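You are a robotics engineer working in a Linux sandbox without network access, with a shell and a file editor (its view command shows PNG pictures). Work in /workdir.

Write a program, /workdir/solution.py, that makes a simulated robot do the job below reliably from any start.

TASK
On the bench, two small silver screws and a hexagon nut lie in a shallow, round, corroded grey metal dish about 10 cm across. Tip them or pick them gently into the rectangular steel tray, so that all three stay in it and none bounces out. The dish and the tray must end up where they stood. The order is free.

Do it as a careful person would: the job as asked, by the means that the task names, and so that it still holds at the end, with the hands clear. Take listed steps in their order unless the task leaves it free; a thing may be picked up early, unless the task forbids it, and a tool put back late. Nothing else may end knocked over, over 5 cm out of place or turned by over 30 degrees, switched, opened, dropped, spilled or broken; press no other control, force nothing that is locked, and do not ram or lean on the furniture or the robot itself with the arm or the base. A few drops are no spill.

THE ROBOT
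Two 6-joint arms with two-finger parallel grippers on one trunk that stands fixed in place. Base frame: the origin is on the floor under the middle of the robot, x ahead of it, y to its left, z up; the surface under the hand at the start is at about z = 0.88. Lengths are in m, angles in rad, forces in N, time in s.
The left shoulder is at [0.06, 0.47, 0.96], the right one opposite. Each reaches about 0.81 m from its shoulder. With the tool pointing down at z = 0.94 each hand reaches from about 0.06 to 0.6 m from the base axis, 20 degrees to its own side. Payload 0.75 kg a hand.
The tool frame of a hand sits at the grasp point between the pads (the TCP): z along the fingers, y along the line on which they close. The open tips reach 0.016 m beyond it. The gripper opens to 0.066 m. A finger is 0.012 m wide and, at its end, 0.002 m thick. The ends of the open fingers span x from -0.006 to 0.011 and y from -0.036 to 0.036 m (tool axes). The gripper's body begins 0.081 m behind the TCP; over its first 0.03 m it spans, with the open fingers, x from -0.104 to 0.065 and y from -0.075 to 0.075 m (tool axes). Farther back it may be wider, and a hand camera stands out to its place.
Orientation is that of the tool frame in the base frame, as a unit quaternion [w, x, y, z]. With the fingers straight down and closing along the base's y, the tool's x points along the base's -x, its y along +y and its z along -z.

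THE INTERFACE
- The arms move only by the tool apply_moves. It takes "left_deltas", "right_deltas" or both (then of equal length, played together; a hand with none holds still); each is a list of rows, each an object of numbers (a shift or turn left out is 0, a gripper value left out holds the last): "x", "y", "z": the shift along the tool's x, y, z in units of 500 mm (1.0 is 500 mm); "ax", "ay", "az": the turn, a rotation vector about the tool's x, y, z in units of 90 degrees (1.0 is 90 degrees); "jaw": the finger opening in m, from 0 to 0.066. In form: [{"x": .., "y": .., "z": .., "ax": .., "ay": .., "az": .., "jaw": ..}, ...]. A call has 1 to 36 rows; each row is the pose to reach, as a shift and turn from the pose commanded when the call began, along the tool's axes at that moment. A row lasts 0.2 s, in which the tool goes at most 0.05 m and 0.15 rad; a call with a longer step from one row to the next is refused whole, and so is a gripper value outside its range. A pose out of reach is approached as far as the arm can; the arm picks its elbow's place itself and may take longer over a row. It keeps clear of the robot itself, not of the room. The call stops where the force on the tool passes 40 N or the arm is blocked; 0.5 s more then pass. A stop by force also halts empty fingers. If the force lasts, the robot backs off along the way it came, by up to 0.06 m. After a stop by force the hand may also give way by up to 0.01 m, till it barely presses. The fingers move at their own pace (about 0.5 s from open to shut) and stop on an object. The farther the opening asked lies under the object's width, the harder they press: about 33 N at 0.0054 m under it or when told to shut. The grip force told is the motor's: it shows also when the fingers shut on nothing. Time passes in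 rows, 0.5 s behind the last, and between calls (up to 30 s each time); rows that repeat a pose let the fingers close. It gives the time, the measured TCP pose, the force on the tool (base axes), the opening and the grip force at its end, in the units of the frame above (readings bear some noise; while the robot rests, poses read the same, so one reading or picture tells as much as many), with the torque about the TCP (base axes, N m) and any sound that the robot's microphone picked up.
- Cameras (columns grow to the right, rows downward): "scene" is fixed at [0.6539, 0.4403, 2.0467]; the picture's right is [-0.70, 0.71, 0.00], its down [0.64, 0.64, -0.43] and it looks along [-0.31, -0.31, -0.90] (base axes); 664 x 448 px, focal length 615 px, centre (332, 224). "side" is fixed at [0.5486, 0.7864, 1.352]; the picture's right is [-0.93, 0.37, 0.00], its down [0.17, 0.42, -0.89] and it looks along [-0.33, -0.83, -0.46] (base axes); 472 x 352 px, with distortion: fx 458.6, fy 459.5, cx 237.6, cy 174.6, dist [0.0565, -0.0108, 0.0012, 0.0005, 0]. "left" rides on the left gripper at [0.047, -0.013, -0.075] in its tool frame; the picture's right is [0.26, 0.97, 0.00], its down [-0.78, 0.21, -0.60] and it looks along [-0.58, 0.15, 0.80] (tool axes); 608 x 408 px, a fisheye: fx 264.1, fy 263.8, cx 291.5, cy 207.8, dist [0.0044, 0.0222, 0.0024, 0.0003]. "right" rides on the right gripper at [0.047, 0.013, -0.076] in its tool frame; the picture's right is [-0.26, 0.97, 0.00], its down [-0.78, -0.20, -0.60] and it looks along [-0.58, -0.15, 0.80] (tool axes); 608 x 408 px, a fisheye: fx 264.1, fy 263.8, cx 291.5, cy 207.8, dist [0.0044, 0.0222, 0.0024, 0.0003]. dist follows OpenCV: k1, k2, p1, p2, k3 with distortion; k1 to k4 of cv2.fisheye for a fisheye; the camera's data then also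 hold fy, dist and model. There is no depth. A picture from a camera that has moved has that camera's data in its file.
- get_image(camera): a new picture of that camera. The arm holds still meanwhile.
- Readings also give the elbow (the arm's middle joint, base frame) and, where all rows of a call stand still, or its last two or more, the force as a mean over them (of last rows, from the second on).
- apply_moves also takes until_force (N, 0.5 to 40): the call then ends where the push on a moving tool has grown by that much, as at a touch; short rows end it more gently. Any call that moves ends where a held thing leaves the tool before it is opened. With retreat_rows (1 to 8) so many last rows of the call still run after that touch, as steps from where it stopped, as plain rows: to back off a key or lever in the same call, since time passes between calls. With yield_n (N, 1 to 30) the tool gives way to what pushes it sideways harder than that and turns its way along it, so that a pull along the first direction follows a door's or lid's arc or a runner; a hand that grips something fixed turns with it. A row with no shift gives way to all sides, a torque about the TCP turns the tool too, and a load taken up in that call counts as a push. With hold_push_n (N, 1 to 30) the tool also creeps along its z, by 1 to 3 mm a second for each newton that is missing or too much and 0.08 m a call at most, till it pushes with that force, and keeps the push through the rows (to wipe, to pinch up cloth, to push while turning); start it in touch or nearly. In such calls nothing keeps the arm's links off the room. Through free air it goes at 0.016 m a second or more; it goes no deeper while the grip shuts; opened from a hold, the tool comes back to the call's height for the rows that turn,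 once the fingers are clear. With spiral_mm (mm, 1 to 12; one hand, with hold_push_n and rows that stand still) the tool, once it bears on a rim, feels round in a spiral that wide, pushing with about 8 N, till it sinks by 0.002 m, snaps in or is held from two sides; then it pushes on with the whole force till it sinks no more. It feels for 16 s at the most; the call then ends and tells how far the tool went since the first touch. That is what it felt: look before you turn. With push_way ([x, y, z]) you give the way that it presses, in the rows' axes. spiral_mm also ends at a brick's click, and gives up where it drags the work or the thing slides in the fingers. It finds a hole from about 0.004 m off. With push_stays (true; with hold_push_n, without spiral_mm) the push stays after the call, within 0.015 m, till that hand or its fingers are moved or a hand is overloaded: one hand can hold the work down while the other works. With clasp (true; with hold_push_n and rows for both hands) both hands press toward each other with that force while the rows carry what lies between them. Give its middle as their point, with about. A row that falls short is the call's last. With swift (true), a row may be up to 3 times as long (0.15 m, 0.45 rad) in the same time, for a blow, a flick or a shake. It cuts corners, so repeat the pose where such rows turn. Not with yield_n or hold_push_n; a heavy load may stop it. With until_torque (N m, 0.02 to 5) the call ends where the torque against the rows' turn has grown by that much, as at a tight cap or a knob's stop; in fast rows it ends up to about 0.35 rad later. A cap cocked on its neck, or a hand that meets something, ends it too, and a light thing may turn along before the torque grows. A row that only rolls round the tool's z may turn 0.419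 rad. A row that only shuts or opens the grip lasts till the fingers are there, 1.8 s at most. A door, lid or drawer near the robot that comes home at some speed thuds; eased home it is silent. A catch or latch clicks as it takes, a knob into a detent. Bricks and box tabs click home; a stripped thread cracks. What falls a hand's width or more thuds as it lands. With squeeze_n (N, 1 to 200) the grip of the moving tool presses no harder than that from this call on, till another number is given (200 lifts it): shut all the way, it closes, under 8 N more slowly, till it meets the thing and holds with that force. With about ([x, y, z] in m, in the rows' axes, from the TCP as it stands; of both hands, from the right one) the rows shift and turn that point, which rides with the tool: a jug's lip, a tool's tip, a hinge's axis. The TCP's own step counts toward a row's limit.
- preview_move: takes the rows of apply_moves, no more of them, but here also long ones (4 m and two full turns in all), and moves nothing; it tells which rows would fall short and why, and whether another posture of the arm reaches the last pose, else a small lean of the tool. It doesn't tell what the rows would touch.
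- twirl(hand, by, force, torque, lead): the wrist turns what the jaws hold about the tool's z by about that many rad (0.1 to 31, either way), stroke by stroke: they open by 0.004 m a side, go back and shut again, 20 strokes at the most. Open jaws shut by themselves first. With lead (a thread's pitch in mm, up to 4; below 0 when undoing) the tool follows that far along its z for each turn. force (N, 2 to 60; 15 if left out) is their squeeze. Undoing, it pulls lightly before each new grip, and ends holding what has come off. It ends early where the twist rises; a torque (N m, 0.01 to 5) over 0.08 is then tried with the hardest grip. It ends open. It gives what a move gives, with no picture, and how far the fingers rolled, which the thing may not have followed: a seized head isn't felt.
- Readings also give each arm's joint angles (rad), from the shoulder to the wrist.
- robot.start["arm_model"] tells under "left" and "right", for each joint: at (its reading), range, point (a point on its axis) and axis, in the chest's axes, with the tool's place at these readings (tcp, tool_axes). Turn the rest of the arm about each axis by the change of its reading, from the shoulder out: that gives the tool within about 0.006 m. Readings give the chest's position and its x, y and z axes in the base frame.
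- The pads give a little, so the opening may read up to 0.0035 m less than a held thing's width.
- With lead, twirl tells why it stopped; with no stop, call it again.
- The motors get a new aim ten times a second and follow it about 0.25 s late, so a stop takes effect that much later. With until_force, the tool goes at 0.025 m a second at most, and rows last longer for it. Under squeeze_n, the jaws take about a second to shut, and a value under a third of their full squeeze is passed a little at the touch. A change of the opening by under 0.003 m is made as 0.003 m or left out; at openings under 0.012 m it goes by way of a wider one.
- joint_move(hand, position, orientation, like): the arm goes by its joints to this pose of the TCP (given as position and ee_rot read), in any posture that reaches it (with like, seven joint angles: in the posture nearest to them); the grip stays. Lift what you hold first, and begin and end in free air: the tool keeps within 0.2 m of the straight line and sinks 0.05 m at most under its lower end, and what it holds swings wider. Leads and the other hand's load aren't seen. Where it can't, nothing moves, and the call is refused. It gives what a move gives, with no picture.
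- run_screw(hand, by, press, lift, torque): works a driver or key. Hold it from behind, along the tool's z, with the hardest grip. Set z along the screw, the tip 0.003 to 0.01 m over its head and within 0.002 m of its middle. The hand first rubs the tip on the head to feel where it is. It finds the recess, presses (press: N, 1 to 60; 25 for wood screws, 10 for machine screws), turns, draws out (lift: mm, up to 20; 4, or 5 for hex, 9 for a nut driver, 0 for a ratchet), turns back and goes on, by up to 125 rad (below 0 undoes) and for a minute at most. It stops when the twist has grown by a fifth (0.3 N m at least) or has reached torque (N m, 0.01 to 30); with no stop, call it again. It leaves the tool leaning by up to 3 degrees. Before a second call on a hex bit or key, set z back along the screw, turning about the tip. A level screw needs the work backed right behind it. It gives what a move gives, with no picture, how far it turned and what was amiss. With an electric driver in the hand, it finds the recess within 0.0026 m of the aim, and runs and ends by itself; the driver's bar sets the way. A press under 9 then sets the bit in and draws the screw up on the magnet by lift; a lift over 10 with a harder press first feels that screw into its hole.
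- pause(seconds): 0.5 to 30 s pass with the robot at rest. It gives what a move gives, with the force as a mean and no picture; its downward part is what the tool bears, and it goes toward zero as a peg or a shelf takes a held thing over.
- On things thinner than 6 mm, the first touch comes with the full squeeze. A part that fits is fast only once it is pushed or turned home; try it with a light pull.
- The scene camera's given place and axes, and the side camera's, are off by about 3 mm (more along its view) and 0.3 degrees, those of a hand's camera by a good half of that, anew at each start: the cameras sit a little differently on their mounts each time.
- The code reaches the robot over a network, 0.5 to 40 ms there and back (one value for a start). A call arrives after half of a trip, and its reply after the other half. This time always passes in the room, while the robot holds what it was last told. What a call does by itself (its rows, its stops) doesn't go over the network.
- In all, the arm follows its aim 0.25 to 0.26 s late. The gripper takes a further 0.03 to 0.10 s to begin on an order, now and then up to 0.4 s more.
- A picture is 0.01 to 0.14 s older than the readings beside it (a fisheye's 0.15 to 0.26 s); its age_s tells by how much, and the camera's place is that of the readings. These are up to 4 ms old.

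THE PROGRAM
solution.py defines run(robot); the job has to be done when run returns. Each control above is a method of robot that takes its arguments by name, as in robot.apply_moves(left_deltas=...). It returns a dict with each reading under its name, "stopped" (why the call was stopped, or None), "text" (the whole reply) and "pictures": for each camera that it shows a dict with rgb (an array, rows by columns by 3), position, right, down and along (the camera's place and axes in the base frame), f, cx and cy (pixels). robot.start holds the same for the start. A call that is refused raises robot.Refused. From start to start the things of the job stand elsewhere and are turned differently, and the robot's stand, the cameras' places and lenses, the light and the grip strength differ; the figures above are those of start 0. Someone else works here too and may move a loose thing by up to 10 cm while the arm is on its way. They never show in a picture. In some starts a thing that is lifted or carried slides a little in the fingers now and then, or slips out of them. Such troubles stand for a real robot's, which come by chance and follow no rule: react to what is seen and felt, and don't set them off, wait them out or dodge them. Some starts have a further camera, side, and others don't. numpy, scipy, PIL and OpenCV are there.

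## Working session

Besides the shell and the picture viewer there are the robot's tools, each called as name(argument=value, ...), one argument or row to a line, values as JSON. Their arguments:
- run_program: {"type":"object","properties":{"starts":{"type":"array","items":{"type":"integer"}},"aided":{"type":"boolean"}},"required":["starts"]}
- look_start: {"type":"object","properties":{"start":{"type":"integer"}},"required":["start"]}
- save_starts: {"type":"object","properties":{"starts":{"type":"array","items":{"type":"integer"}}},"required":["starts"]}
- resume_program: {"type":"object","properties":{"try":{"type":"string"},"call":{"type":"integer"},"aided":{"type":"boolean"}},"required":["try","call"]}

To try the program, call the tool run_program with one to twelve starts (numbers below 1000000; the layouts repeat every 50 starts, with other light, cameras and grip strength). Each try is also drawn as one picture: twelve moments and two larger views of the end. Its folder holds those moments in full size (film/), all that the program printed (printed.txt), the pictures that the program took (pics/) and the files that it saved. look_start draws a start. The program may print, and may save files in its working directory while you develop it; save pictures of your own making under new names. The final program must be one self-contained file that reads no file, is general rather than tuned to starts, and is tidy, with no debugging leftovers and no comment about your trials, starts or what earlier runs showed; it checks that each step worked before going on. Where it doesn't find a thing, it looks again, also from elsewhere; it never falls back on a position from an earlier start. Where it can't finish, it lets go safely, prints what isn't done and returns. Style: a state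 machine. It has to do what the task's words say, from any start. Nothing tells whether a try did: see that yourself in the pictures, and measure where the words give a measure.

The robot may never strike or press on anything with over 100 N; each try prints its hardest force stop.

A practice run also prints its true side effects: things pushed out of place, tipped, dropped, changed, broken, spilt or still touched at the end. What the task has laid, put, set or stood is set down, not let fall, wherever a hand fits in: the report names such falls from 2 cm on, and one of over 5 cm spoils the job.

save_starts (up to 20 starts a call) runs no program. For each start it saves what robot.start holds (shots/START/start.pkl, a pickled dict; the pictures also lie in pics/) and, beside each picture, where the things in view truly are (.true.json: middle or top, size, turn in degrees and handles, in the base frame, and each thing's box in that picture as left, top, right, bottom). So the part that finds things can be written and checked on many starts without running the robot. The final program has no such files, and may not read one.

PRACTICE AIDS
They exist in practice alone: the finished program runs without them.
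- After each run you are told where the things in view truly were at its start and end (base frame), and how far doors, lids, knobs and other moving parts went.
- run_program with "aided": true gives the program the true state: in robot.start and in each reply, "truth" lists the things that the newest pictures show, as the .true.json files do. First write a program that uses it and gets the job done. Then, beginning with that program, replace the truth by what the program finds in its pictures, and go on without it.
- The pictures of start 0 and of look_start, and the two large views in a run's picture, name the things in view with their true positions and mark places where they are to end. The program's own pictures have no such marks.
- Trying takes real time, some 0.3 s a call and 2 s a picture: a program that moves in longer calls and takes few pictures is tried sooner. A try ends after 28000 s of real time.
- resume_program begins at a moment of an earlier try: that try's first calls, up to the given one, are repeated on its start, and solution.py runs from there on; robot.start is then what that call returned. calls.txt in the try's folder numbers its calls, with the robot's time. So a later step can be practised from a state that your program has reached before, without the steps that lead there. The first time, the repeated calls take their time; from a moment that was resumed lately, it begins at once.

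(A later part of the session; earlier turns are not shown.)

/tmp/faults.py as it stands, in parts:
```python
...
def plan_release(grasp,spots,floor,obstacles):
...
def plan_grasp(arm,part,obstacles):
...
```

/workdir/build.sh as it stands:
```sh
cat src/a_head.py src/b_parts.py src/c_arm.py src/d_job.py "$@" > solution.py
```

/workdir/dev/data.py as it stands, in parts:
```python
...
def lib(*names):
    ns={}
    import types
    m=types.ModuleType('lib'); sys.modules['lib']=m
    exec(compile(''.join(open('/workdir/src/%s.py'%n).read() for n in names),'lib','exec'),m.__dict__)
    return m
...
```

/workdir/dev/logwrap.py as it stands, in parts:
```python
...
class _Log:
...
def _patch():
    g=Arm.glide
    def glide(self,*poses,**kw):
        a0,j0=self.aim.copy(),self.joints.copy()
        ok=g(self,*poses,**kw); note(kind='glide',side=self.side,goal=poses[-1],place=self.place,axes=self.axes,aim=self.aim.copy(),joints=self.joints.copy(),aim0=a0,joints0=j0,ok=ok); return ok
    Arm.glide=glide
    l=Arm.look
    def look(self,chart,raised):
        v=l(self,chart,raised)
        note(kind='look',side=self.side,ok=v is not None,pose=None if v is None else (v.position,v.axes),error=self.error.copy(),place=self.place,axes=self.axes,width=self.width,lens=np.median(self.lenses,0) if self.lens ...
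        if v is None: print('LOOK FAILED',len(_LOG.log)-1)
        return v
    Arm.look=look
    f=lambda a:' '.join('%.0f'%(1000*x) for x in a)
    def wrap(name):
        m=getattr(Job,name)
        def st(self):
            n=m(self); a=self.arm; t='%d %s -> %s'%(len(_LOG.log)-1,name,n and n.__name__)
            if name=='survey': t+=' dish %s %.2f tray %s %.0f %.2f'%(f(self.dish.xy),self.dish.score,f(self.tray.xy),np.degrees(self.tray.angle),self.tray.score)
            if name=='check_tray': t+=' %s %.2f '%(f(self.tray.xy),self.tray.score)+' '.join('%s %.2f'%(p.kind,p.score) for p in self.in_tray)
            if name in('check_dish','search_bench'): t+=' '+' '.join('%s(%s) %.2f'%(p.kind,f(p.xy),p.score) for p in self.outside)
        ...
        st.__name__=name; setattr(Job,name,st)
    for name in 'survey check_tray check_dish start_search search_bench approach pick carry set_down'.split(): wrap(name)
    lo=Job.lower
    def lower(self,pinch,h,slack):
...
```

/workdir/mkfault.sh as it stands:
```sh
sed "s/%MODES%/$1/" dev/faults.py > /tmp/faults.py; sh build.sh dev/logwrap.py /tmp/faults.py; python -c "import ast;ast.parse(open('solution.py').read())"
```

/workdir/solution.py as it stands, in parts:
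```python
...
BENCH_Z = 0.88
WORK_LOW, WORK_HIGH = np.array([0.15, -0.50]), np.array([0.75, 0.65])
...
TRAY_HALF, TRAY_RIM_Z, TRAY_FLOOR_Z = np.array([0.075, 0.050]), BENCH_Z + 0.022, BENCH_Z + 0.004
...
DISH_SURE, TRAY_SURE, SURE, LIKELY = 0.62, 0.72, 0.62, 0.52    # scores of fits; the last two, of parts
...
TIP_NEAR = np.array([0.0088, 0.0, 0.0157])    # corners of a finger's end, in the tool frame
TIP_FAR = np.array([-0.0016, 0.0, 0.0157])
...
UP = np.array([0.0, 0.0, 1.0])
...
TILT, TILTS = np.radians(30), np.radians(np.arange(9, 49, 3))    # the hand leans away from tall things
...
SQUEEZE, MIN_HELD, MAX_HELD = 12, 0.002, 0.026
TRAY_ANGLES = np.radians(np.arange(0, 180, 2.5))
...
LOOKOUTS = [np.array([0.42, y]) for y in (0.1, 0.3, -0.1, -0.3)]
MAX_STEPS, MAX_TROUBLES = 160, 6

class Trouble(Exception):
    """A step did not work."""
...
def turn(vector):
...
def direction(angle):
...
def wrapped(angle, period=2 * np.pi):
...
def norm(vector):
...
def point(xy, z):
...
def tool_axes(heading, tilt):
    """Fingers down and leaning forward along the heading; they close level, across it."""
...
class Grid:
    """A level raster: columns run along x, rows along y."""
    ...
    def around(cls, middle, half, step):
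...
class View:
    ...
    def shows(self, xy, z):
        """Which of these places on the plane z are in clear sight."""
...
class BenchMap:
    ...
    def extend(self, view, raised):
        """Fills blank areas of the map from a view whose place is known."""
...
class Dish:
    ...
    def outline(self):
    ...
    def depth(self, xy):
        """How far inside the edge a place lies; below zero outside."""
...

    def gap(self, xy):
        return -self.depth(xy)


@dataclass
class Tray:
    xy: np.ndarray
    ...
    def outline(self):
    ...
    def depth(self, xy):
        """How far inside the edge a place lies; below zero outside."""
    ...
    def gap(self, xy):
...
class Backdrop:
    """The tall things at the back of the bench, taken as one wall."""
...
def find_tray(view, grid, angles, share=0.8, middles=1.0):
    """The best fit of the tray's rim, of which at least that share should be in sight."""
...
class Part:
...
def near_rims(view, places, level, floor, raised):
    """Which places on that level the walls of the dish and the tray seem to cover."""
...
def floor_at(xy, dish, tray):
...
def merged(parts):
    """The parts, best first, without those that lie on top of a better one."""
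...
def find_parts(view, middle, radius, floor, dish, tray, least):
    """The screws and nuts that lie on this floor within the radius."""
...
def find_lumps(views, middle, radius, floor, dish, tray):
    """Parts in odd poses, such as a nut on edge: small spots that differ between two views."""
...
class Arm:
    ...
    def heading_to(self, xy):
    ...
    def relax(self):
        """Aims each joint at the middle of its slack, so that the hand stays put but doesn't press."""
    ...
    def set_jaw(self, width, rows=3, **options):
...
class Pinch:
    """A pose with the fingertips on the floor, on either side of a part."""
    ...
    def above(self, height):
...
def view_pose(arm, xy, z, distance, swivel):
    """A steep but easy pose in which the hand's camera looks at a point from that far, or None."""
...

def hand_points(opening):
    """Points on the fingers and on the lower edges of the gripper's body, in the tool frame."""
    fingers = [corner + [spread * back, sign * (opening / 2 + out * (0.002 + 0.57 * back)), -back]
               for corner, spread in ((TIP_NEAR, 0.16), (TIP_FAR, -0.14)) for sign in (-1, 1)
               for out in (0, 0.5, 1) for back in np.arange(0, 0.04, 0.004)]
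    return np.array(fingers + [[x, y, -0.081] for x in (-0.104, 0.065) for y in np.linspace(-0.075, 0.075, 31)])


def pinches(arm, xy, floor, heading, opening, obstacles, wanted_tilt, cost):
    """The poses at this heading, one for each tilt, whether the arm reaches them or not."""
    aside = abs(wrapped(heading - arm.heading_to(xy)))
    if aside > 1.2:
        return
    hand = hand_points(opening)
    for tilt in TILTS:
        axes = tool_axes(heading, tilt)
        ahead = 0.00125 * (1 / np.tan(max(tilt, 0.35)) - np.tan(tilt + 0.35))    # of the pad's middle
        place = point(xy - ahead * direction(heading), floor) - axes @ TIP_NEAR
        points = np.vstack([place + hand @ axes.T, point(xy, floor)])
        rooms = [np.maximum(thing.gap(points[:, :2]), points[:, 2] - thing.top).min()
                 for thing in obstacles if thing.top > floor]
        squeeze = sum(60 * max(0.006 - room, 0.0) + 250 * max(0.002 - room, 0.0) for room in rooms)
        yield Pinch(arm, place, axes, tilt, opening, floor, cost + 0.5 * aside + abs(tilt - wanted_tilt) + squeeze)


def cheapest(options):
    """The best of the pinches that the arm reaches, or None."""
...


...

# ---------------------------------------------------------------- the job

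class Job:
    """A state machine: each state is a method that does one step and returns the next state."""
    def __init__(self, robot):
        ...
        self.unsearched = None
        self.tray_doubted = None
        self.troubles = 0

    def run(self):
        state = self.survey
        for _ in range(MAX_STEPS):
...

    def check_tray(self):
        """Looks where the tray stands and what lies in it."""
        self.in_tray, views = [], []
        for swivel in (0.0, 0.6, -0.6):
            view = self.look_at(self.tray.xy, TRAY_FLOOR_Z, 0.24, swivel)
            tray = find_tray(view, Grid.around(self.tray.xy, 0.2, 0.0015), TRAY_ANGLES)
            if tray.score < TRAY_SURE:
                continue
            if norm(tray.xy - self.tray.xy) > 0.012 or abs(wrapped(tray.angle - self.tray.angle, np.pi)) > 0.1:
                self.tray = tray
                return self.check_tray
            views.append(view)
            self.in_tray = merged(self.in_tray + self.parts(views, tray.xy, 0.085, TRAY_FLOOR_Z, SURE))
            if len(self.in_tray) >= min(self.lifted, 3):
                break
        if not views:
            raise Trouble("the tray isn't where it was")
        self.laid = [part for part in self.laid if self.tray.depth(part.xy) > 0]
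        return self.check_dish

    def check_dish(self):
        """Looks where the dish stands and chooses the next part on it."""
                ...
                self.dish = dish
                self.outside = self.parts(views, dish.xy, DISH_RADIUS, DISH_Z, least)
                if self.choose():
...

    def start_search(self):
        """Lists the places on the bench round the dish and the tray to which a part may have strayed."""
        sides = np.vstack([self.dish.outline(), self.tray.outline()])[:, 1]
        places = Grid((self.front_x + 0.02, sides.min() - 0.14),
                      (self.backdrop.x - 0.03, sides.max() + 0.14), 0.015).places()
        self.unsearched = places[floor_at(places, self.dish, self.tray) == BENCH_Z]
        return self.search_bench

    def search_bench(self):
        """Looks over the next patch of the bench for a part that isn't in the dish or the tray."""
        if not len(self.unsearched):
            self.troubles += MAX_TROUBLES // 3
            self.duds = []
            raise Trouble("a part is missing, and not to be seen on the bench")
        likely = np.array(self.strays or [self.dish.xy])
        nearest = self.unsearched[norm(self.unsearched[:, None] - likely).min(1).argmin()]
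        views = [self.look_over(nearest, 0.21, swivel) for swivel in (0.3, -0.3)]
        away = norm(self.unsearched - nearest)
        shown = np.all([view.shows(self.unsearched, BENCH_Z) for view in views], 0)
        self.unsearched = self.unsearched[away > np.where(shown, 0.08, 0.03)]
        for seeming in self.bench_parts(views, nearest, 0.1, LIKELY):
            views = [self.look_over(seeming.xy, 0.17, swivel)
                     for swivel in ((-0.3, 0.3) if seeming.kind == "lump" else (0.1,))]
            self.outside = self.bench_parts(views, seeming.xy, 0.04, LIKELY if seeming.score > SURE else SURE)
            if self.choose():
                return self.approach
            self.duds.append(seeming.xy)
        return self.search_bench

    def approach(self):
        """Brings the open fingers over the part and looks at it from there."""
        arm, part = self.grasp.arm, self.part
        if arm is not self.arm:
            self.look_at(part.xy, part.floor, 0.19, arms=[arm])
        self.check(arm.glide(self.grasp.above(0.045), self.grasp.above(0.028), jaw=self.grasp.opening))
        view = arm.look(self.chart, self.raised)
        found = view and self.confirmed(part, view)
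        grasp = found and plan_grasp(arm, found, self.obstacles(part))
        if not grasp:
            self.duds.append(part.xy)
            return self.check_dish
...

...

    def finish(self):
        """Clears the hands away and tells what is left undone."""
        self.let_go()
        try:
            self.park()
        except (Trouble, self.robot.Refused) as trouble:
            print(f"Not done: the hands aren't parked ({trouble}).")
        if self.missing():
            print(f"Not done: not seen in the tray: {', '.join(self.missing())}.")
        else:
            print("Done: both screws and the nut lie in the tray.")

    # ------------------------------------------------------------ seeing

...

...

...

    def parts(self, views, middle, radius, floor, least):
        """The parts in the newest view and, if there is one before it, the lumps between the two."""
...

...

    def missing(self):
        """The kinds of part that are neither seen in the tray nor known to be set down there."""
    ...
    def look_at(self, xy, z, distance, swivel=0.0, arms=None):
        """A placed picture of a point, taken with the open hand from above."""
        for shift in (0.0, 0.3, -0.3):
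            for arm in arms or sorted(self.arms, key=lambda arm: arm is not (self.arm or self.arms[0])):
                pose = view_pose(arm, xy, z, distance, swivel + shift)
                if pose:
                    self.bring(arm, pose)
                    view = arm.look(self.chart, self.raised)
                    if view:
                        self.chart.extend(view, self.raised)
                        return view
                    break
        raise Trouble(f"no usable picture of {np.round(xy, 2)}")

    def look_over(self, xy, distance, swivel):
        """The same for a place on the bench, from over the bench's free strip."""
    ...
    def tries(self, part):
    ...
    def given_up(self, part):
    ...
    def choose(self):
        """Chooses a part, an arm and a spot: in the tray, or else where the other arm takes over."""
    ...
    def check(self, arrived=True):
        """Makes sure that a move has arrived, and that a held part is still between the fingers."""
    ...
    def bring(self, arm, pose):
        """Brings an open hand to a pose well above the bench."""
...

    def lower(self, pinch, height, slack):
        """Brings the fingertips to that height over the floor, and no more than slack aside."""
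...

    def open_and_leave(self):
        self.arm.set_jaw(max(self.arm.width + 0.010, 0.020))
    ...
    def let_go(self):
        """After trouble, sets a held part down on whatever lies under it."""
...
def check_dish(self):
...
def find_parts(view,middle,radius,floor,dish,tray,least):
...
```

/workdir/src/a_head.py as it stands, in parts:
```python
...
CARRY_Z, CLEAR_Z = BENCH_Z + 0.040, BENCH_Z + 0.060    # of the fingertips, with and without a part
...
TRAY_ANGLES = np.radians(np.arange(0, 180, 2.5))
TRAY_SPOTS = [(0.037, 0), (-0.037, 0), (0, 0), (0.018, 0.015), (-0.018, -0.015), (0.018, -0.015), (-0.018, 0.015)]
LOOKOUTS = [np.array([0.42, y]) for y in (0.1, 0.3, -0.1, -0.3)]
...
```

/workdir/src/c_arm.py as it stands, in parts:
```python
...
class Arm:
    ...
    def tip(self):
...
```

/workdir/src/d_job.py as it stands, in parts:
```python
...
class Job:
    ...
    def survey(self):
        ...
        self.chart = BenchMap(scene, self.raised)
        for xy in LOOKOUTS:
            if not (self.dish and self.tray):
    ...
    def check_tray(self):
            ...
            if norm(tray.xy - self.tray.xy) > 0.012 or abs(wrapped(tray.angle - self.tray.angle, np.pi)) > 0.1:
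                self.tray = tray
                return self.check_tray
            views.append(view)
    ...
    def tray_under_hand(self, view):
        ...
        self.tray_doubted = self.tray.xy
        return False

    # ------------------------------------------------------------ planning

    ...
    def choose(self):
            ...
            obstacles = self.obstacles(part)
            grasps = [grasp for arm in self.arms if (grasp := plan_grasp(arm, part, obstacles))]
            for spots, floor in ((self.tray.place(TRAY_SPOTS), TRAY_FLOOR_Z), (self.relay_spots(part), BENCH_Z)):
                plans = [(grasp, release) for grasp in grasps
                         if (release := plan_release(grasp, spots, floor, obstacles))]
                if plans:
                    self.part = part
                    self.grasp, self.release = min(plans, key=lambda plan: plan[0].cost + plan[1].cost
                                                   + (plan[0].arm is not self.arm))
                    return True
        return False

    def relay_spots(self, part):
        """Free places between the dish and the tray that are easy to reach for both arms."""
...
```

View /tmp/a.png

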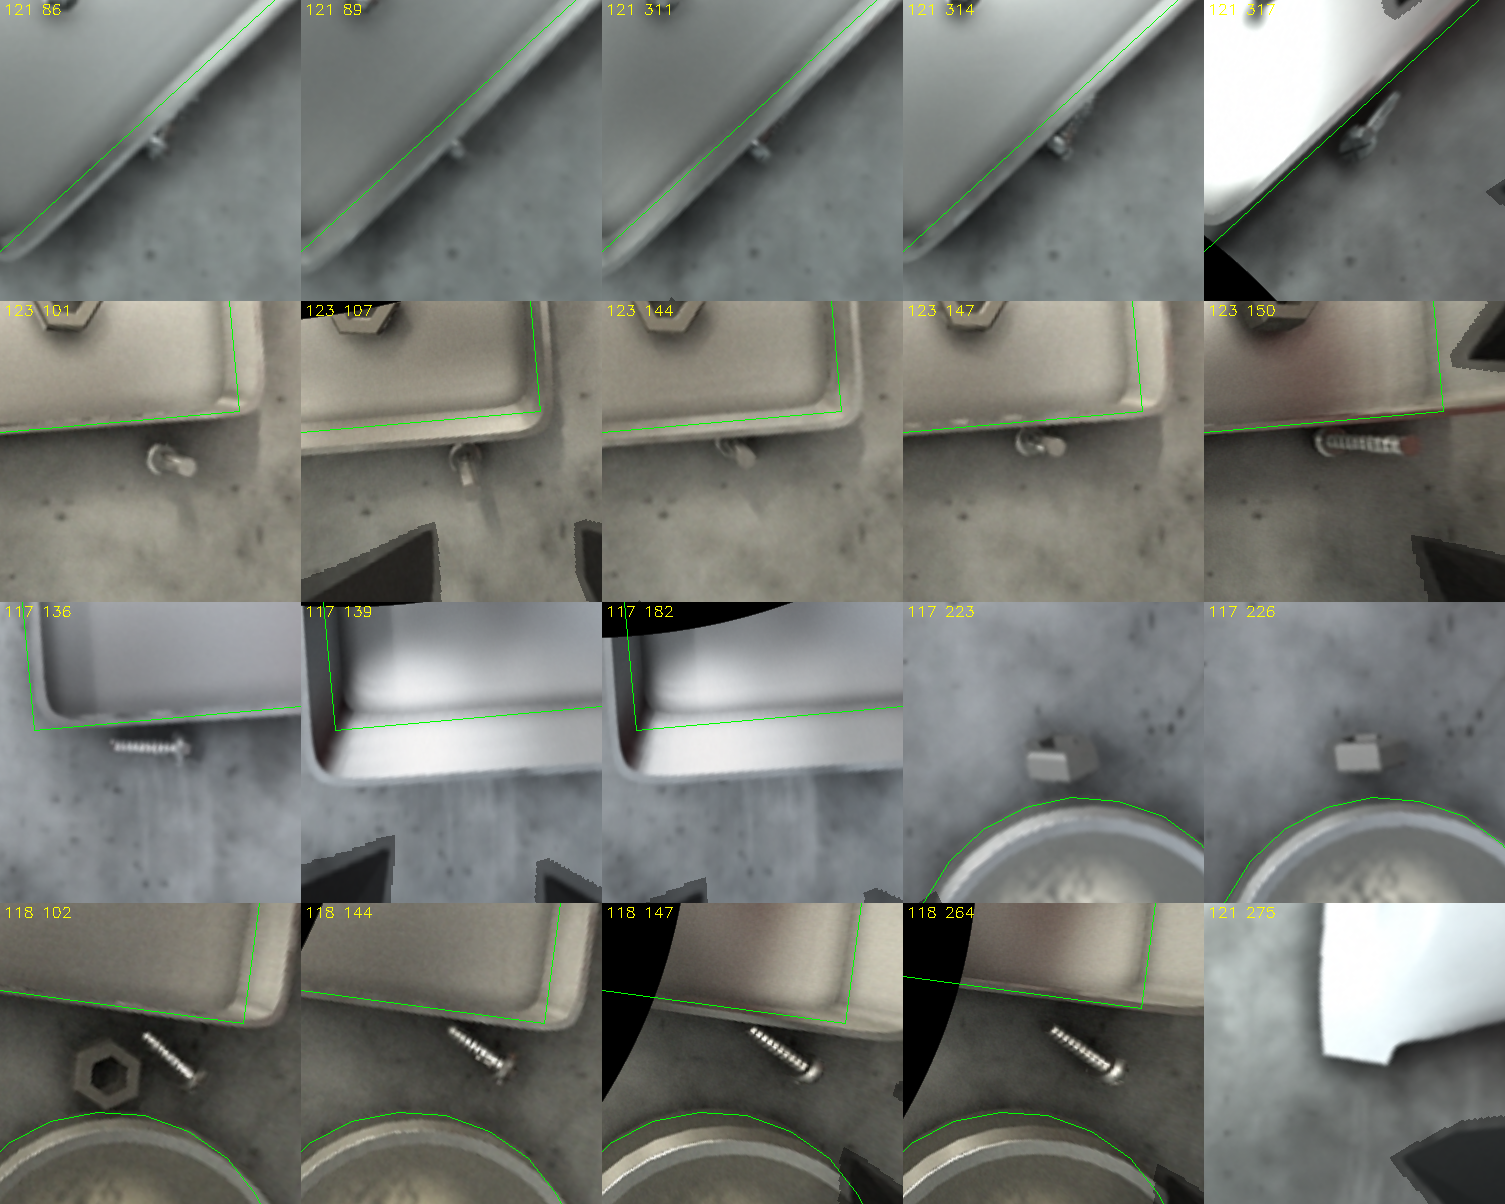

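View /tmp/b.png

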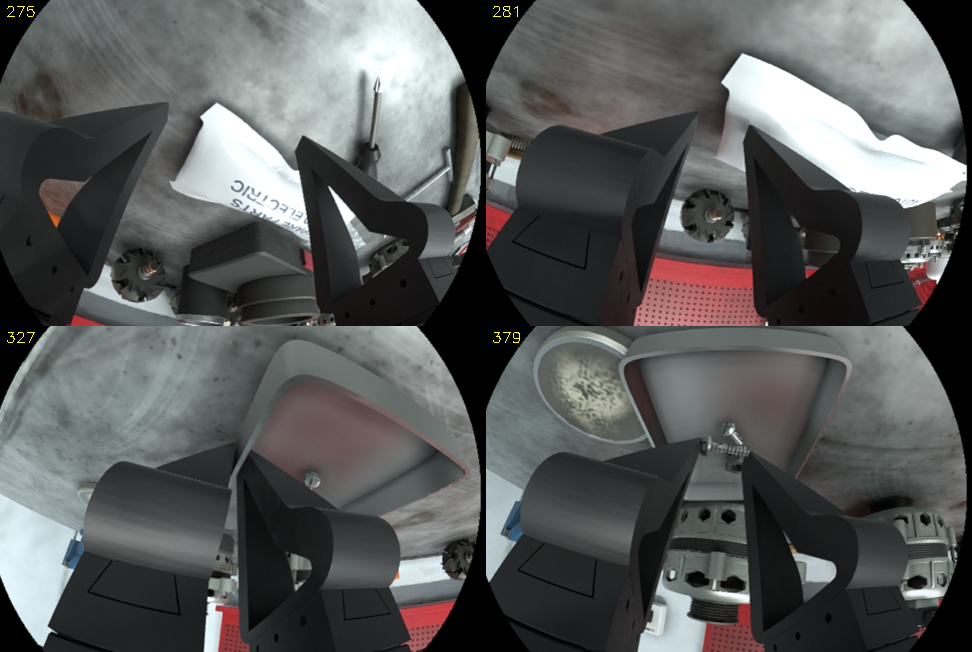

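```bash
cd /workdir && python - <<'E'
def sub(path,old,new):
    s=open(path).read(); assert s.count(old)==1,(path,old,s.count(old)); open(path,'w').write(s.replace(old,new))
def between(path,a,b,new):
    s=open(path).read(); i=s.index(a); j=s.index(b,i); open(path,'w').write(s[:i]+new+s[j:])
A,B,C,D=('src/%s.py'%n for n in('a_head','b_parts','c_arm','d_job'))
sub(A,'''    def gap(self, xy):
        return np.abs(self.depth(xy) - 0.002) - 0.002
''','''    def gap(self, xy):
        return np.abs(self.depth(xy) - 0.002) - 0.002

    def stands_like(self, other, slack):
        return max(norm(self.xy - other.xy), 0.1 * abs(wrapped(self.angle - other.angle, np.pi))) < slack
''')
between(D,'def hand_points(','def cheapest(','''def hand_points(opening):
    """Points on the fingers, between them and on the lower edges of the body, in the tool frame."""
    fingers = [corner + [spread * back, share * (opening / 2 + 0.002 + 0.57 * back), -back]
               for corner, spread in ((TIP_NEAR, 0.16), (TIP_FAR, -0.14))
               for share in np.linspace(-1, 1, 13) for back in np.arange(0, 0.04, 0.004)]
    return np.array(fingers + [[x, y, -0.081] for x in (-0.104, 0.065) for y in np.linspace(-0.075, 0.075, 31)])


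def pinches(arm, xy, floor, heading, opening, obstacles, wanted_tilt, cost):
    """The poses at this heading that keep off the tray's walls, whether the arm reaches them or not."""
    aside = abs(wrapped(heading - arm.heading_to(xy)))
    if aside > 1.2:
        return
    hand, obstacles = hand_points(opening), [thing for thing in obstacles if thing.top > floor]
    for tilt in TILTS:
        axes = tool_axes(heading, tilt)
        ahead = 0.00125 * (1 / np.tan(max(tilt, 0.35)) - np.tan(tilt + 0.35))    # of the pad's middle
        place = point(xy - ahead * direction(heading), floor) - axes @ TIP_NEAR
        points = place + hand @ axes.T
        rooms = [np.maximum(thing.gap(points[:, :2]), points[:, 2] - thing.top).min() for thing in obstacles]
        if all(room > 0.004 for room, thing in zip(rooms, obstacles) if isinstance(thing, Tray)):
            cramp = sum(60 * max(0.006 - room, 0.0) + 250 * max(0.002 - room, 0.0) for room in rooms)
            yield Pinch(arm, place, axes, tilt, opening, floor, cost + 0.5 * aside + abs(tilt - wanted_tilt) + cramp)


''')
sub(D,'''

# ---------------------------------------------------------------- the job''','''

def plan_wall_grip(arm, tray, obstacles):
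    """Takes the tray by one of its walls."""
    length, width = TRAY_HALF - 0.0015
    ways = [((x, side * width), 0) for side in (-1, 1) for x in (-0.03, 0.0, 0.03)]
    ways += [((side * length, 0.0), 90) for side in (-1, 1)]
    return cheapest(pinch for local, along in ways for end in (0, 180) for pinch in pinches(
        arm, tray.place(local), TRAY_RIM_Z - 0.012, tray.angle + np.radians(along + end), 0.02, obstacles, TILT,
        10 * norm(np.array(local))))


# ---------------------------------------------------------------- the job''')
sub(D,'''        self.tray_doubted = None
        self.troubles = 0
''','''        self.tray_doubted = None
        self.home = None             # where the tray stood, if it has been slid aside
        self.cramped = None          # the place from which it is to be slid away
        self.troubles = 0
''')
between(D,'    def check_tray(','    def check_dish(','''    def check_tray(self):
        """Looks where the tray stands and what lies in it."""
        self.in_tray, views = [], []
        for swivel in (0.0, 0.6, -0.6):
            before = self.tray
            view = self.see_tray(swivel)
            if not self.tray.stands_like(before, 0.012):
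                return self.check_tray
            if view:
                views.append(view)
                self.in_tray = merged(self.in_tray + self.parts(views[-2:], self.tray.xy, 0.085, TRAY_FLOOR_Z, SURE))
                if len(self.in_tray) >= min(self.lifted, 3):
                    break
        if not views:
            raise Trouble("the tray isn't where it was")
        self.laid = [part for part in self.laid if self.tray.depth(part.xy) > 0]
        return self.check_dish

''')
sub(D,'self.outside = self.parts(views, dish.xy','self.outside = self.parts(views[-2:], dish.xy')
between(D,'    def start_search(','    def approach(','''    def start_search(self):
        """Lists the places on the bench to which a part may have strayed, the likeliest first."""
        places = Grid((self.front_x + 0.02, WORK_LOW[1]), (self.backdrop.x - 0.03, WORK_HIGH[1]), 0.015).places()
        places = places[floor_at(places, self.dish, self.tray) == BENCH_Z]
        away = self.from_strays(places)
        self.unsearched = places[np.argsort(away)[:np.sum(away < STRAY_RANGE)]]
        return self.search_bench

    def search_bench(self):
        """Looks over the next patch of the bench for a part that isn't in the dish or the tray."""
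        if not len(self.unsearched):
            self.duds = []
            if self.strays and not self.home:
                self.cramped = self.strays[-1]    # the part may be hidden behind the tray's wall
                return self.make_room
            self.troubles += MAX_TROUBLES // 3
            raise Trouble("a part is missing, and not to be seen on the bench")
        middle = self.unsearched[0]
        views = [self.look_over(middle, 0.21, swivel) for swivel in (0.6, -0.6)]
        shown = np.all([view.shows(self.unsearched, BENCH_Z) for view in views], 0)
        self.unsearched = self.unsearched[norm(self.unsearched - middle) > np.where(shown, 0.08, 0.03)]
        for seeming in self.bench_parts(views, middle, 0.1, LIKELY):
            views = [self.look_over(seeming.xy, 0.17, swivel) for swivel in (-0.4, 0.4)]
            self.outside = self.bench_parts(views, seeming.xy, 0.04, LIKELY if seeming.score > SURE else SURE)
            if self.choose():
                return self.approach
            self.duds.append(seeming.xy)
            if self.outside and self.tray.gap(self.outside[0].xy) < 0.03:
                self.cramped = self.outside[0].xy
                return self.make_room
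        return self.search_bench

    def make_room(self):
        """Slides the tray a little away from a part that lies too close to its wall."""
        self.home = self.home or self.tray
        goals = [replace(self.home, xy=self.home.xy + 0.035 * way)
                 for way in direction(np.radians(np.arange(0, 360, 15))).T]
        goals = [goal for goal in goals if goal.depth(self.dish.outline()).max() < -0.01
                 and self.front_x < goal.outline()[:, 0].min() and self.backdrop.gap(goal.outline()).min() > 0]
        if not goals:
            raise Trouble("there is no room to slide the tray aside")
        self.slide_tray(min(goals, key=lambda goal: goal.depth(self.cramped)))
        return self.check_tray

''')
between(D,'    def finish(','    # ------------------------------------------------------------ seeing','''    def finish(self):
        """Puts the tray back if it was slid aside, clears the hands away and tells what is left undone."""
        self.let_go()
        undone = [f"a {kind} isn't seen in the tray" for kind in self.missing()]
        for step in (self.put_tray_back, self.park):
            try:
                step()
            except (Trouble, self.robot.Refused) as trouble:
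                undone.append(f"{step.__name__}: {trouble}")
        print(f"Not done: {'; '.join(undone)}." if undone else "Done: both screws and the nut lie in the tray.")

''')
between(D,'    def parts(self','    def missing(','''    def see_tray(self, swivel):
        """A picture of the tray, which also renews its place; None if it isn't in it."""
        view = self.look_at(self.tray.xy, TRAY_FLOOR_Z, 0.24, swivel)
        tray = find_tray(view, Grid.around(self.tray.xy, 0.2, 0.0015), TRAY_ANGLES)
        if tray.score < TRAY_SURE:
            return None
        if not tray.stands_like(self.tray, 0.002):
            self.tray = replace(tray, angle=self.tray.angle + wrapped(tray.angle - self.tray.angle, np.pi))
        return view

    def parts(self, views, middle, radius, floor, least):
        """The parts in one or two views; two also show lumps."""
        found = [part for view in views
                 for part in find_parts(view, middle, radius, floor, self.dish, self.tray, least)]
        if len(views) == 2:
            found += find_lumps(views, middle, radius, floor, self.dish, self.tray)
        return merged(found)

    def from_strays(self, xy):
        """How far places lie from the nearest one at which a part may have gone astray."""
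        return np.min([norm(xy - source) for source in self.strays or [self.dish.xy]], 0)

    def bench_parts(self, views, middle, radius, least):
        return [part for part in self.parts(views, middle, radius, BENCH_Z, least)
                if self.front_x + 0.012 < part.xy[0] < self.backdrop.x - 0.02
                and self.from_strays(part.xy) < STRAY_RANGE + 0.03 and not self.given_up(part)]

    def confirmed(self, part, view):
        """The part as the view from close by has it, or None if it seems to be gone."""
        near = self.parts([view], part.xy, 0.012, part.floor, LIKELY - 0.05)
        found = next((other for other in near if other.kind == part.kind), None)
        if not found:
            hidden = near_rims(view, part.xy, part.floor, part.floor, self.raised)
            return part if part.kind == "lump" or hidden or self.tries(part) else None
        clearer_from_above = norm(found.xy - part.xy) < 0.004 and found.score < part.score - 0.1
        return part if clearer_from_above else found

''')
between(D,'        for shift in (0.0, 0.3, -0.3):','        raise Trouble(f"no usable','''        for arm in arms or sorted(self.arms, key=lambda arm: arm is not (self.arm or self.arms[0])):
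            for shift in np.copysign(0.3, swivel) * np.array([0, -1, 1]):
                pose = view_pose(arm, xy, z, distance, swivel + shift)
                if pose:
                    self.bring(arm, pose)
                    view = arm.look(self.chart, self.raised)
                    if view:
                        self.chart.extend(view, self.raised)
                        return view
''')
between(D,'        arm, part = self.grasp.arm, self.part\n','        found = view and','''        arm, part = self.grasp.arm, self.part
        view = self.hover(self.grasp)
''')
sub(D,'''    def lower(self, pinch''','''    def hover(self, pinch):
        """Brings the open fingers just over their place; returns the view from there, or None."""
        arm = pinch.arm
        if arm is not self.arm:
            self.look_at(pinch.place[:2], pinch.floor, 0.19, arms=[arm])
        self.check(arm.glide(pinch.above(0.045), pinch.above(0.028), jaw=pinch.opening))
        return arm.look(self.chart, self.raised)

    def lower(self, pinch''')
sub(D,'''    def open_and_leave(self):''','''    def slide_tray(self, goal):
        """Takes the tray by a wall, slides it to the goal and looks where it has got to."""
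        obstacles = [self.dish, self.backdrop] + self.in_tray + self.outside
        grip = cheapest(filter(None, (plan_wall_grip(arm, self.tray, obstacles) for arm in self.arms)))
        if not grip or not self.hover(grip):
            raise Trouble("no hand gets at the tray's walls")
        arm, swivel = grip.arm, turn(UP * wrapped(goal.angle - self.tray.angle, np.pi))
        self.lower(grip, 0.0, 0.003)
        self.check(arm.relax())
        arm.set_jaw(0.0, rows=6, squeeze_n=2 * SQUEEZE)
        try:
            if arm.width > 0.001:
                place = point(goal.xy, 0.0) + swivel @ (arm.place - point(self.tray.xy, 0.0))
                self.check(arm.glide((place, swivel @ arm.axes), step=0.004) and arm.relax())
                self.tray = goal
        finally:
            arm.set_jaw(grip.opening)
        if not (self.see_tray(0.0) or self.see_tray(0.6)):
            raise Trouble("the tray isn't where it was slid to")

    def put_tray_back(self):
        for attempt in range(4):
            if not self.home or self.tray.stands_like(self.home, 0.005):
                return
            if attempt == 3:
                raise Trouble("the tray isn't back where it stood")
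            self.slide_tray(self.home)

    def open_and_leave(self):''')
sub(A,'MAX_STEPS, MAX_TROUBLES','STRAY_RANGE = 0.17    # how far from where it fell a part is looked for\nMAX_STEPS, MAX_TROUBLES')
sub('dev/logwrap.py','search_bench approach','search_bench make_room approach')
sub('dev/logwrap.py',"    lo=Job.lower","""    sl=Job.slide_tray
    def slide(self,goal):
        b=self.tray; sl(self,goal); print('The slide',f(b.xy),'%.0f'%np.degrees(b.angle),'to',f(goal.xy),'%.0f'%np.degrees(goal.angle),'got',f(self.tray.xy),'%.0f'%np.degrees(self.tray.angle))
    Job.slide_tray=slide
    lo=Job.lower""")
E
sh build.sh && python -c "import solution"; cat > dev/plans.py <<'E'
import pickle,json,glob,time,numpy as np,sys
sys.path.insert(0,'/workdir')
import solution as S
class R: pass
for k in list(range(40))+[-9,-15,-16,-2,-23]:
    r=R(); r.start=pickle.load(open('/workdir/shots/%d/start.pkl'%abs(k),'rb')); j=S.Job(r)
    T=[t for f in glob.glob('/workdir/shots/%d/pics/*.true.json'%abs(k)) for t in json.load(open(f))['things']]
    g=lambda n:[t for t in T if t['name']==n]
    d=np.array(g('corroded end plate')[0]['centre'][:2]); t=g('steel parts tray')[0]
    off=np.array([.48,-.13])-d if k<0 else 0; d=d+off
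    if k==0: print(t)
    j.dish=S.Dish(d); j.tray=S.Tray(np.array(t['centre'][:2])+off,np.radians([v for kk,v in t.items() if 'turn' in kk or 'yaw' in kk][0])); j.backdrop=S.Backdrop(d[0]+.12); j.arm=j.arms[0]
    j.outside=[S.Part('nut',d+[.025,-.01],S.DISH_Z,0,.8),S.Part('screw',d+[-.012,-.027],S.DISH_Z,.36,.9),S.Part('screw',d+[.007,.027],S.DISH_Z,.36,.9)]
    s='%d %s %s '%(k,d,j.tray.xy.round(2)); t0=time.time()
    while j.outside:
        ok=j.choose(); s+='| %s t%.0f o%.0f c%.2f r%.0f %.2f%s '%(j.grasp.arm.side[0],np.degrees(j.grasp.tilt),1000*j.grasp.opening,j.grasp.cost,np.degrees(j.release.tilt),j.release.cost,' RELAY'*(j.release.floor==.88)) if ok else '| none'
        j.arm=j.grasp.arm
        j.laid.append(S.replace(j.part,xy=(j.release.place+j.release.axes@S.TIP_NEAR)[:2],floor=S.TRAY_FLOOR_Z)); j.outside.pop(0)
    w=S.plan_wall_grip(j.arms[0],j.tray,[j.dish,j.backdrop]+j.laid)
    print(s,'wall %.2f'%w.cost,'%.1fs'%(time.time()-t0))
E
python dev/plans.py
```

```text
{'name': 'steel parts tray', 'centre': [0.395, 0.3, 0.891], 'size': [0.15, 0.1, 0.022], 'yaw': 157.0, 'tilt': 0, 'foot_top_z': [0.88, 0.902], 'box': [153, 270, 264, 332]}
0 [0.43 0.02] [0.4 0.3] | l t30 o34 c0.35 r30 0.00 | l t30 o34 c0.14 r30 0.08 | l t30 o34 c0.18 r30 0.16  wall 0.52 1.7s
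1 [ 0.43 -0.03] [0.4  0.17] | l t30 o34 c0.33 r30 0.00 | l t30 o34 c0.12 r30 0.08 | l t30 o34 c0.16 r30 0.16  wall 0.54 1.8s
2 [ 0.43 -0.08] [0.41 0.13] | l t39 o34 c0.50 r33 0.14 | l t36 o34 c0.20 r33 0.26 | l t30 o34 c0.13 r30 0.49  wall 0.76 1.8s
3 [ 0.43 -0.03] [0.43 0.27] | l t30 o34 c0.33 r30 0.08 | l t30 o34 c0.12 r30 0.31 | l t30 o34 c0.16 r15 0.66  wall 0.85 1.8s
4 [ 0.43 -0.03] [0.39 0.18] | l t30 o34 c0.33 r30 0.00 | l t30 o34 c0.12 r30 0.08 | l t30 o34 c0.16 r30 0.16  wall 0.52 1.8s
5 [ 0.43 -0.03] [0.41 0.28] | l t30 o34 c0.33 r30 0.00 | l t30 o34 c0.12 r30 0.16 | l t30 o34 c0.16 r27 0.20  wall 0.61 1.8s
6 [ 0.48 -0.03] [0.5  0.21] | l t33 o34 c0.47 r33 0.15 | l t33 o34 c0.20 r33 0.16 | l t30 o34 c0.19 r30 0.23  wall 0.71 1.7s
7 [ 0.48 -0.03] [0.43 0.27] | l t33 o34 c0.47 r30 0.08 | l t33 o34 c0.20 r33 0.08 | l t30 o34 c0.19 r30 0.16  wall 0.57 1.8s
8 [0.48 0.02] [0.47 0.18] | l t30 o34 c0.34 r30 0.08 | l t30 o34 c0.17 r30 0.18 | l t30 o34 c0.22 r27 0.42  wall 0.92 1.8s
9 [ 0.48 -0.08] [0.48 0.12] | l t48 o34 c0.68 r33 0.02 | l t42 o34 c0.34 r33 0.18 | l t36 o34 c0.27 r33 0.40  wall 0.85 1.9s
10 [ 0.43 -0.03] [0.4  0.19] | l t30 o34 c0.33 r30 0.12 | l t30 o34 c0.12 r30 0.23 | l t30 o34 c0.16 r30 0.67  wall 0.79 1.8s
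11 [ 0.48 -0.03] [0.37 0.14] | l t33 o34 c0.47 r33 0.00 | l t33 o34 c0.20 r30 0.13 | l t30 o34 c0.19 r30 0.16  wall 0.50 1.8s
12 [0.48 0.02] [0.42 0.25] | l t30 o34 c0.34 r30 0.08 | l t30 o34 c0.17 r30 0.18 | l t30 o34 c0.22 r27 0.42  wall 0.92 1.8s
13 [ 0.43 -0.03] [0.39 0.2 ] | l t30 o34 c0.33 r30 0.00 | l t30 o34 c0.12 r30 0.08 | l t30 o34 c0.16 r30 0.16  wall 0.52 1.8s
14 [ 0.48 -0.03] [0.39 0.21] | l t33 o34 c0.47 r30 0.05 | l t33 o34 c0.20 r33 0.08 | l t30 o34 c0.19 r30 0.16  wall 0.50 1.8s
15 [ 0.48 -0.08] [0.45 0.11] | l t48 o34 c0.68 r33 0.02 | l t42 o34 c0.34 r33 0.33 | l t36 o34 c0.27 r15 0.82  wall 0.86 1.8s
16 [ 0.43 -0.13] [0.37 0.16] | l t48 o34 c0.78 r33 0.02 | l t48 o34 c0.39 r30 0.24 | l t36 o34 c0.22 r33 0.40  wall 0.76 1.8s
17 [ 0.43 -0.03] [0.37 0.18] | l t30 o34 c0.33 r30 0.00 | l t30 o34 c0.12 r30 0.16 | l t30 o34 c0.16 r30 0.38  wall 0.85 1.8s
18 [ 0.43 -0.03] [0.4  0.11] | l t30 o34 c0.33 r30 0.08 | l t30 o34 c0.12 r30 0.16 | l t30 o34 c0.16 r27 0.27  wall 0.78 1.8s
19 [ 0.43 -0.03] [0.38 0.22] | l t30 o34 c0.33 r30 0.00 | l t30 o34 c0.12 r30 0.16 | l t30 o34 c0.16 r27 0.20  wall 0.63 1.8s
20 [0.43 0.02] [0.36 0.32] | l t30 o34 c0.35 r30 0.00 | l t30 o34 c0.14 r30 0.08 | l t30 o34 c0.18 r30 0.16  wall 0.51 1.8s
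21 [0.43 0.02] [0.37 0.29] | l t30 o34 c0.35 r30 0.00 | l t30 o34 c0.14 r30 0.32 | l t30 o34 c0.18 r30 0.70  wall 0.76 1.7s
22 [ 0.43 -0.03] [0.38 0.14] | l t30 o34 c0.33 r30 0.00 | l t30 o34 c0.12 r30 0.16 | l t30 o34 c0.16 r30 0.38  wall 0.85 1.7s
23 [ 0.43 -0.08] [0.39 0.13] | l t39 o34 c0.50 r33 0.10 | l t36 o34 c0.20 r33 0.18 | l t30 o34 c0.13 r27 0.27  wall 0.79 1.8s
24 [ 0.43 -0.03] [0.3  0.19] | l t30 o34 c0.33 r30 0.00 | l t30 o34 c0.12 r30 0.16 | l t30 o34 c0.16 r27 0.20  wall 0.63 1.7s
25 [0.43 0.02] [0.42 0.34] | l t30 o34 c0.35 r30 0.00 | l t30 o34 c0.14 r30 0.16 | l t30 o34 c0.18 r30 0.48  wall 0.88 1.8s
26 [ 0.43 -0.03] [0.34 0.16] | l t30 o34 c0.33 r30 0.00 | l t30 o34 c0.12 r30 0.16 | l t30 o34 c0.16 r30 0.35  wall 0.81 1.8s
27 [ 0.43 -0.03] [0.34 0.2 ] | l t30 o34 c0.33 r30 0.00 | l t30 o34 c0.12 r30 0.16 | l t30 o34 c0.16 r27 0.20  wall 0.63 1.7s
28 [ 0.43 -0.03] [0.39 0.18] | l t30 o34 c0.33 r30 0.08 | l t30 o34 c0.12 r30 0.24 | l t30 o34 c0.16 r30 0.64  wall 0.79 1.7s
29 [0.48 0.02] [0.42 0.31] | l t30 o34 c0.34 r30 0.08 | l t30 o34 c0.17 r27 0.12 | l t30 o34 c0.22 r30 0.16  wall 0.60 1.8s
30 [ 0.43 -0.03] [0.39 0.24] | l t30 o34 c0.33 r30 0.08 | l t30 o34 c0.12 r30 0.20 | l t30 o34 c0.16 r27 0.42  wall 0.93 1.8s
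31 [ 0.48 -0.03] [0.4  0.23] | l t33 o34 c0.47 r33 0.00 | l t33 o34 c0.20 r30 0.21 | l t30 o34 c0.19 r27 0.35  wall 0.79 1.8s
32 [ 0.43 -0.03] [0.38 0.2 ] | l t30 o34 c0.33 r30 0.00 | l t30 o34 c0.12 r30 0.08 | l t30 o34 c0.16 r30 0.16  wall 0.56 1.9s
33 [ 0.43 -0.03] [0.4  0.13] | l t30 o34 c0.33 r30 0.00 | l t30 o34 c0.12 r30 0.08 | l t30 o34 c0.16 r30 0.16  wall 0.54 1.8s
34 [ 0.48 -0.03] [0.41 0.25] | l t33 o34 c0.47 r30 0.05 | l t33 o34 c0.20 r33 0.08 | l t30 o34 c0.19 r30 0.16  wall 0.50 1.8s
35 [0.43 0.02] [0.36 0.27] | l t30 o34 c0.35 r30 0.00 | l t30 o34 c0.14 r30 0.08 | l t30 o34 c0.18 r30 0.16  wall 0.53 1.8s
36 [ 0.43 -0.03] [0.35 0.18] | l t30 o34 c0.33 r30 0.00 | l t30 o34 c0.12 r30 0.32 | l t30 o34 c0.16 r30 0.73  wall 0.78 1.9s
37 [ 0.43 -0.03] [0.3  0.09] | l t30 o34 c0.33 r30 0.00 | l t30 o34 c0.12 r30 0.16 | l t30 o34 c0.16 r27 0.35  wall 0.79 1.9s
38 [0.43 0.02] [0.41 0.29] | l t30 o34 c0.35 r30 0.08 | l t30 o34 c0.14 r27 0.12 | l t30 o34 c0.18 r30 0.16  wall 0.65 1.9s
39 [ 0.43 -0.03] [0.42 0.24] | l t30 o34 c0.33 r30 0.08 | l t30 o34 c0.12 r30 0.16 | l t30 o34 c0.16 r27 0.42  wall 0.90 1.9s
-9 [ 0.48 -0.13] [0.48 0.07] | r t30 o34 c0.06 r36 0.33 | r t30 o24 c0.15 r33 0.43 | l t45 o34 c0.40 r33 0.17  wall 0.89 1.3s
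-15 [ 0.48 -0.13] [0.45 0.06] | r t30 o34 c0.06 r30 0.16 | r t30 o24 c0.15 r36 0.17 | r t30 o24 c0.18 r30 0.23  wall 0.83 1.3s
-16 [ 0.48 -0.13] [0.42 0.16] | r t30 o34 c0.06 r45 0.51 | r t30 o24 c0.15 r45 7.42 | l t45 o34 c0.40 r33 0.40  wall 0.80 1.4s
-2 [ 0.48 -0.13] [0.46 0.08] | r t30 o34 c0.06 r30 0.08 | r t30 o24 c0.15 r33 0.21 | r t30 o24 c0.18 r45 0.32  wall 0.77 1.5s
-23 [ 0.48 -0.13] [0.44 0.08] | r t30 o34 c0.06 r30 0.16 | r t30 o24 c0.15 r27 0.35 | r t30 o24 c0.18 r48 0.71  wall 0.80 1.5s
```

```bash
cd /workdir && python - <<'E'
def sub(path,old,new):
    s=open(path).read(); assert s.count(old)==1,(path,old,s.count(old)); open(path,'w').write(s.replace(old,new))
def between(path,a,b,new):
    s=open(path).read(); i=s.index(a); j=s.index(b,i); open(path,'w').write(s[:i]+new+s[j:])
A,B,C,D=('src/%s.py'%n for n in('a_head','b_parts','c_arm','d_job'))
between(D,'        if not tray.stands_like(self.tray, 0.002)','        return view','        self.tray = tray\n')
sub(D,'''        if arm is not self.arm:
            self.look_at(pinch''','''        if arm is not self.arm or not arm.synced or arm.tip[2] < CLEAR_Z:
            self.look_at(pinch''')
between(D,'''            grasps = [grasp for arm in self.arms if''','''        return False

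    def relay''','''            grasps = [grasp for arm in self.arms if (grasp := plan_grasp(arm, part, obstacles))]
            goals = (self.tray.place(TRAY_SPOTS), TRAY_FLOOR_Z), (self.relay_spots(part), BENCH_Z)
            plans = [(grasp, release) for grasp in grasps for spots, floor in goals
                     if (release := plan_release(grasp, spots, floor, obstacles))]
            if plans:
                self.part = part
                self.grasp, self.release = min(plans, key=self.effort)
                return True
''')
sub(D,'''    def relay_spots(''','''    def effort(self, plan):
        grasp, release = plan
        return grasp.cost + release.cost + (grasp.arm is not self.arm) + 2 * (release.floor == BENCH_Z)

    def relay_spots(''')
between(A,'TRAY_SPOTS =','LOOKOUTS','''TRAY_SPOTS = [(0.037, 0), (-0.037, 0), (0, 0)] + [(x, y) for x in (0.018, -0.018, 0.044, -0.044)
                                                  for y in (0.016, -0.016)]
''')
E
sh build.sh && python dev/plans.py | tail -7; sh mkfault.sh "['wall']"
```

```text
38 [0.43 0.02] [0.41 0.29] | l t30 o34 c0.35 r30 0.08 | l t30 o34 c0.14 r27 0.12 | l t30 o34 c0.18 r30 0.16  wall 0.65 2.8s
39 [ 0.43 -0.03] [0.42 0.24] | l t30 o34 c0.33 r30 0.08 | l t30 o34 c0.12 r30 0.16 | l t30 o34 c0.16 r27 0.42  wall 0.90 2.8s
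-9 [ 0.48 -0.13] [0.48 0.07] | r t30 o34 c0.06 r36 0.33 | r t30 o24 c0.15 r33 0.43 | r t30 o24 c0.18 r48 0.94  wall 0.89 2.1s
-15 [ 0.48 -0.13] [0.45 0.06] | r t30 o34 c0.06 r30 0.16 | r t30 o24 c0.15 r36 0.17 | r t30 o24 c0.18 r30 0.23  wall 0.83 2.1s
-16 [ 0.48 -0.13] [0.42 0.16] | r t30 o34 c0.06 r48 0.58 | r t30 o24 c0.15 r30 0.00 RELAY | l t45 o34 c0.40 r33 0.40  wall 0.80 2.2s
-2 [ 0.48 -0.13] [0.46 0.08] | r t30 o34 c0.06 r30 0.08 | r t30 o24 c0.15 r33 0.21 | r t30 o24 c0.18 r45 0.32  wall 0.77 2.2s
-23 [ 0.48 -0.13] [0.44 0.08] | r t30 o34 c0.06 r30 0.16 | r t30 o24 c0.15 r27 0.35 | r t30 o24 c0.18 r48 0.71  wall 0.80 2.3s
```

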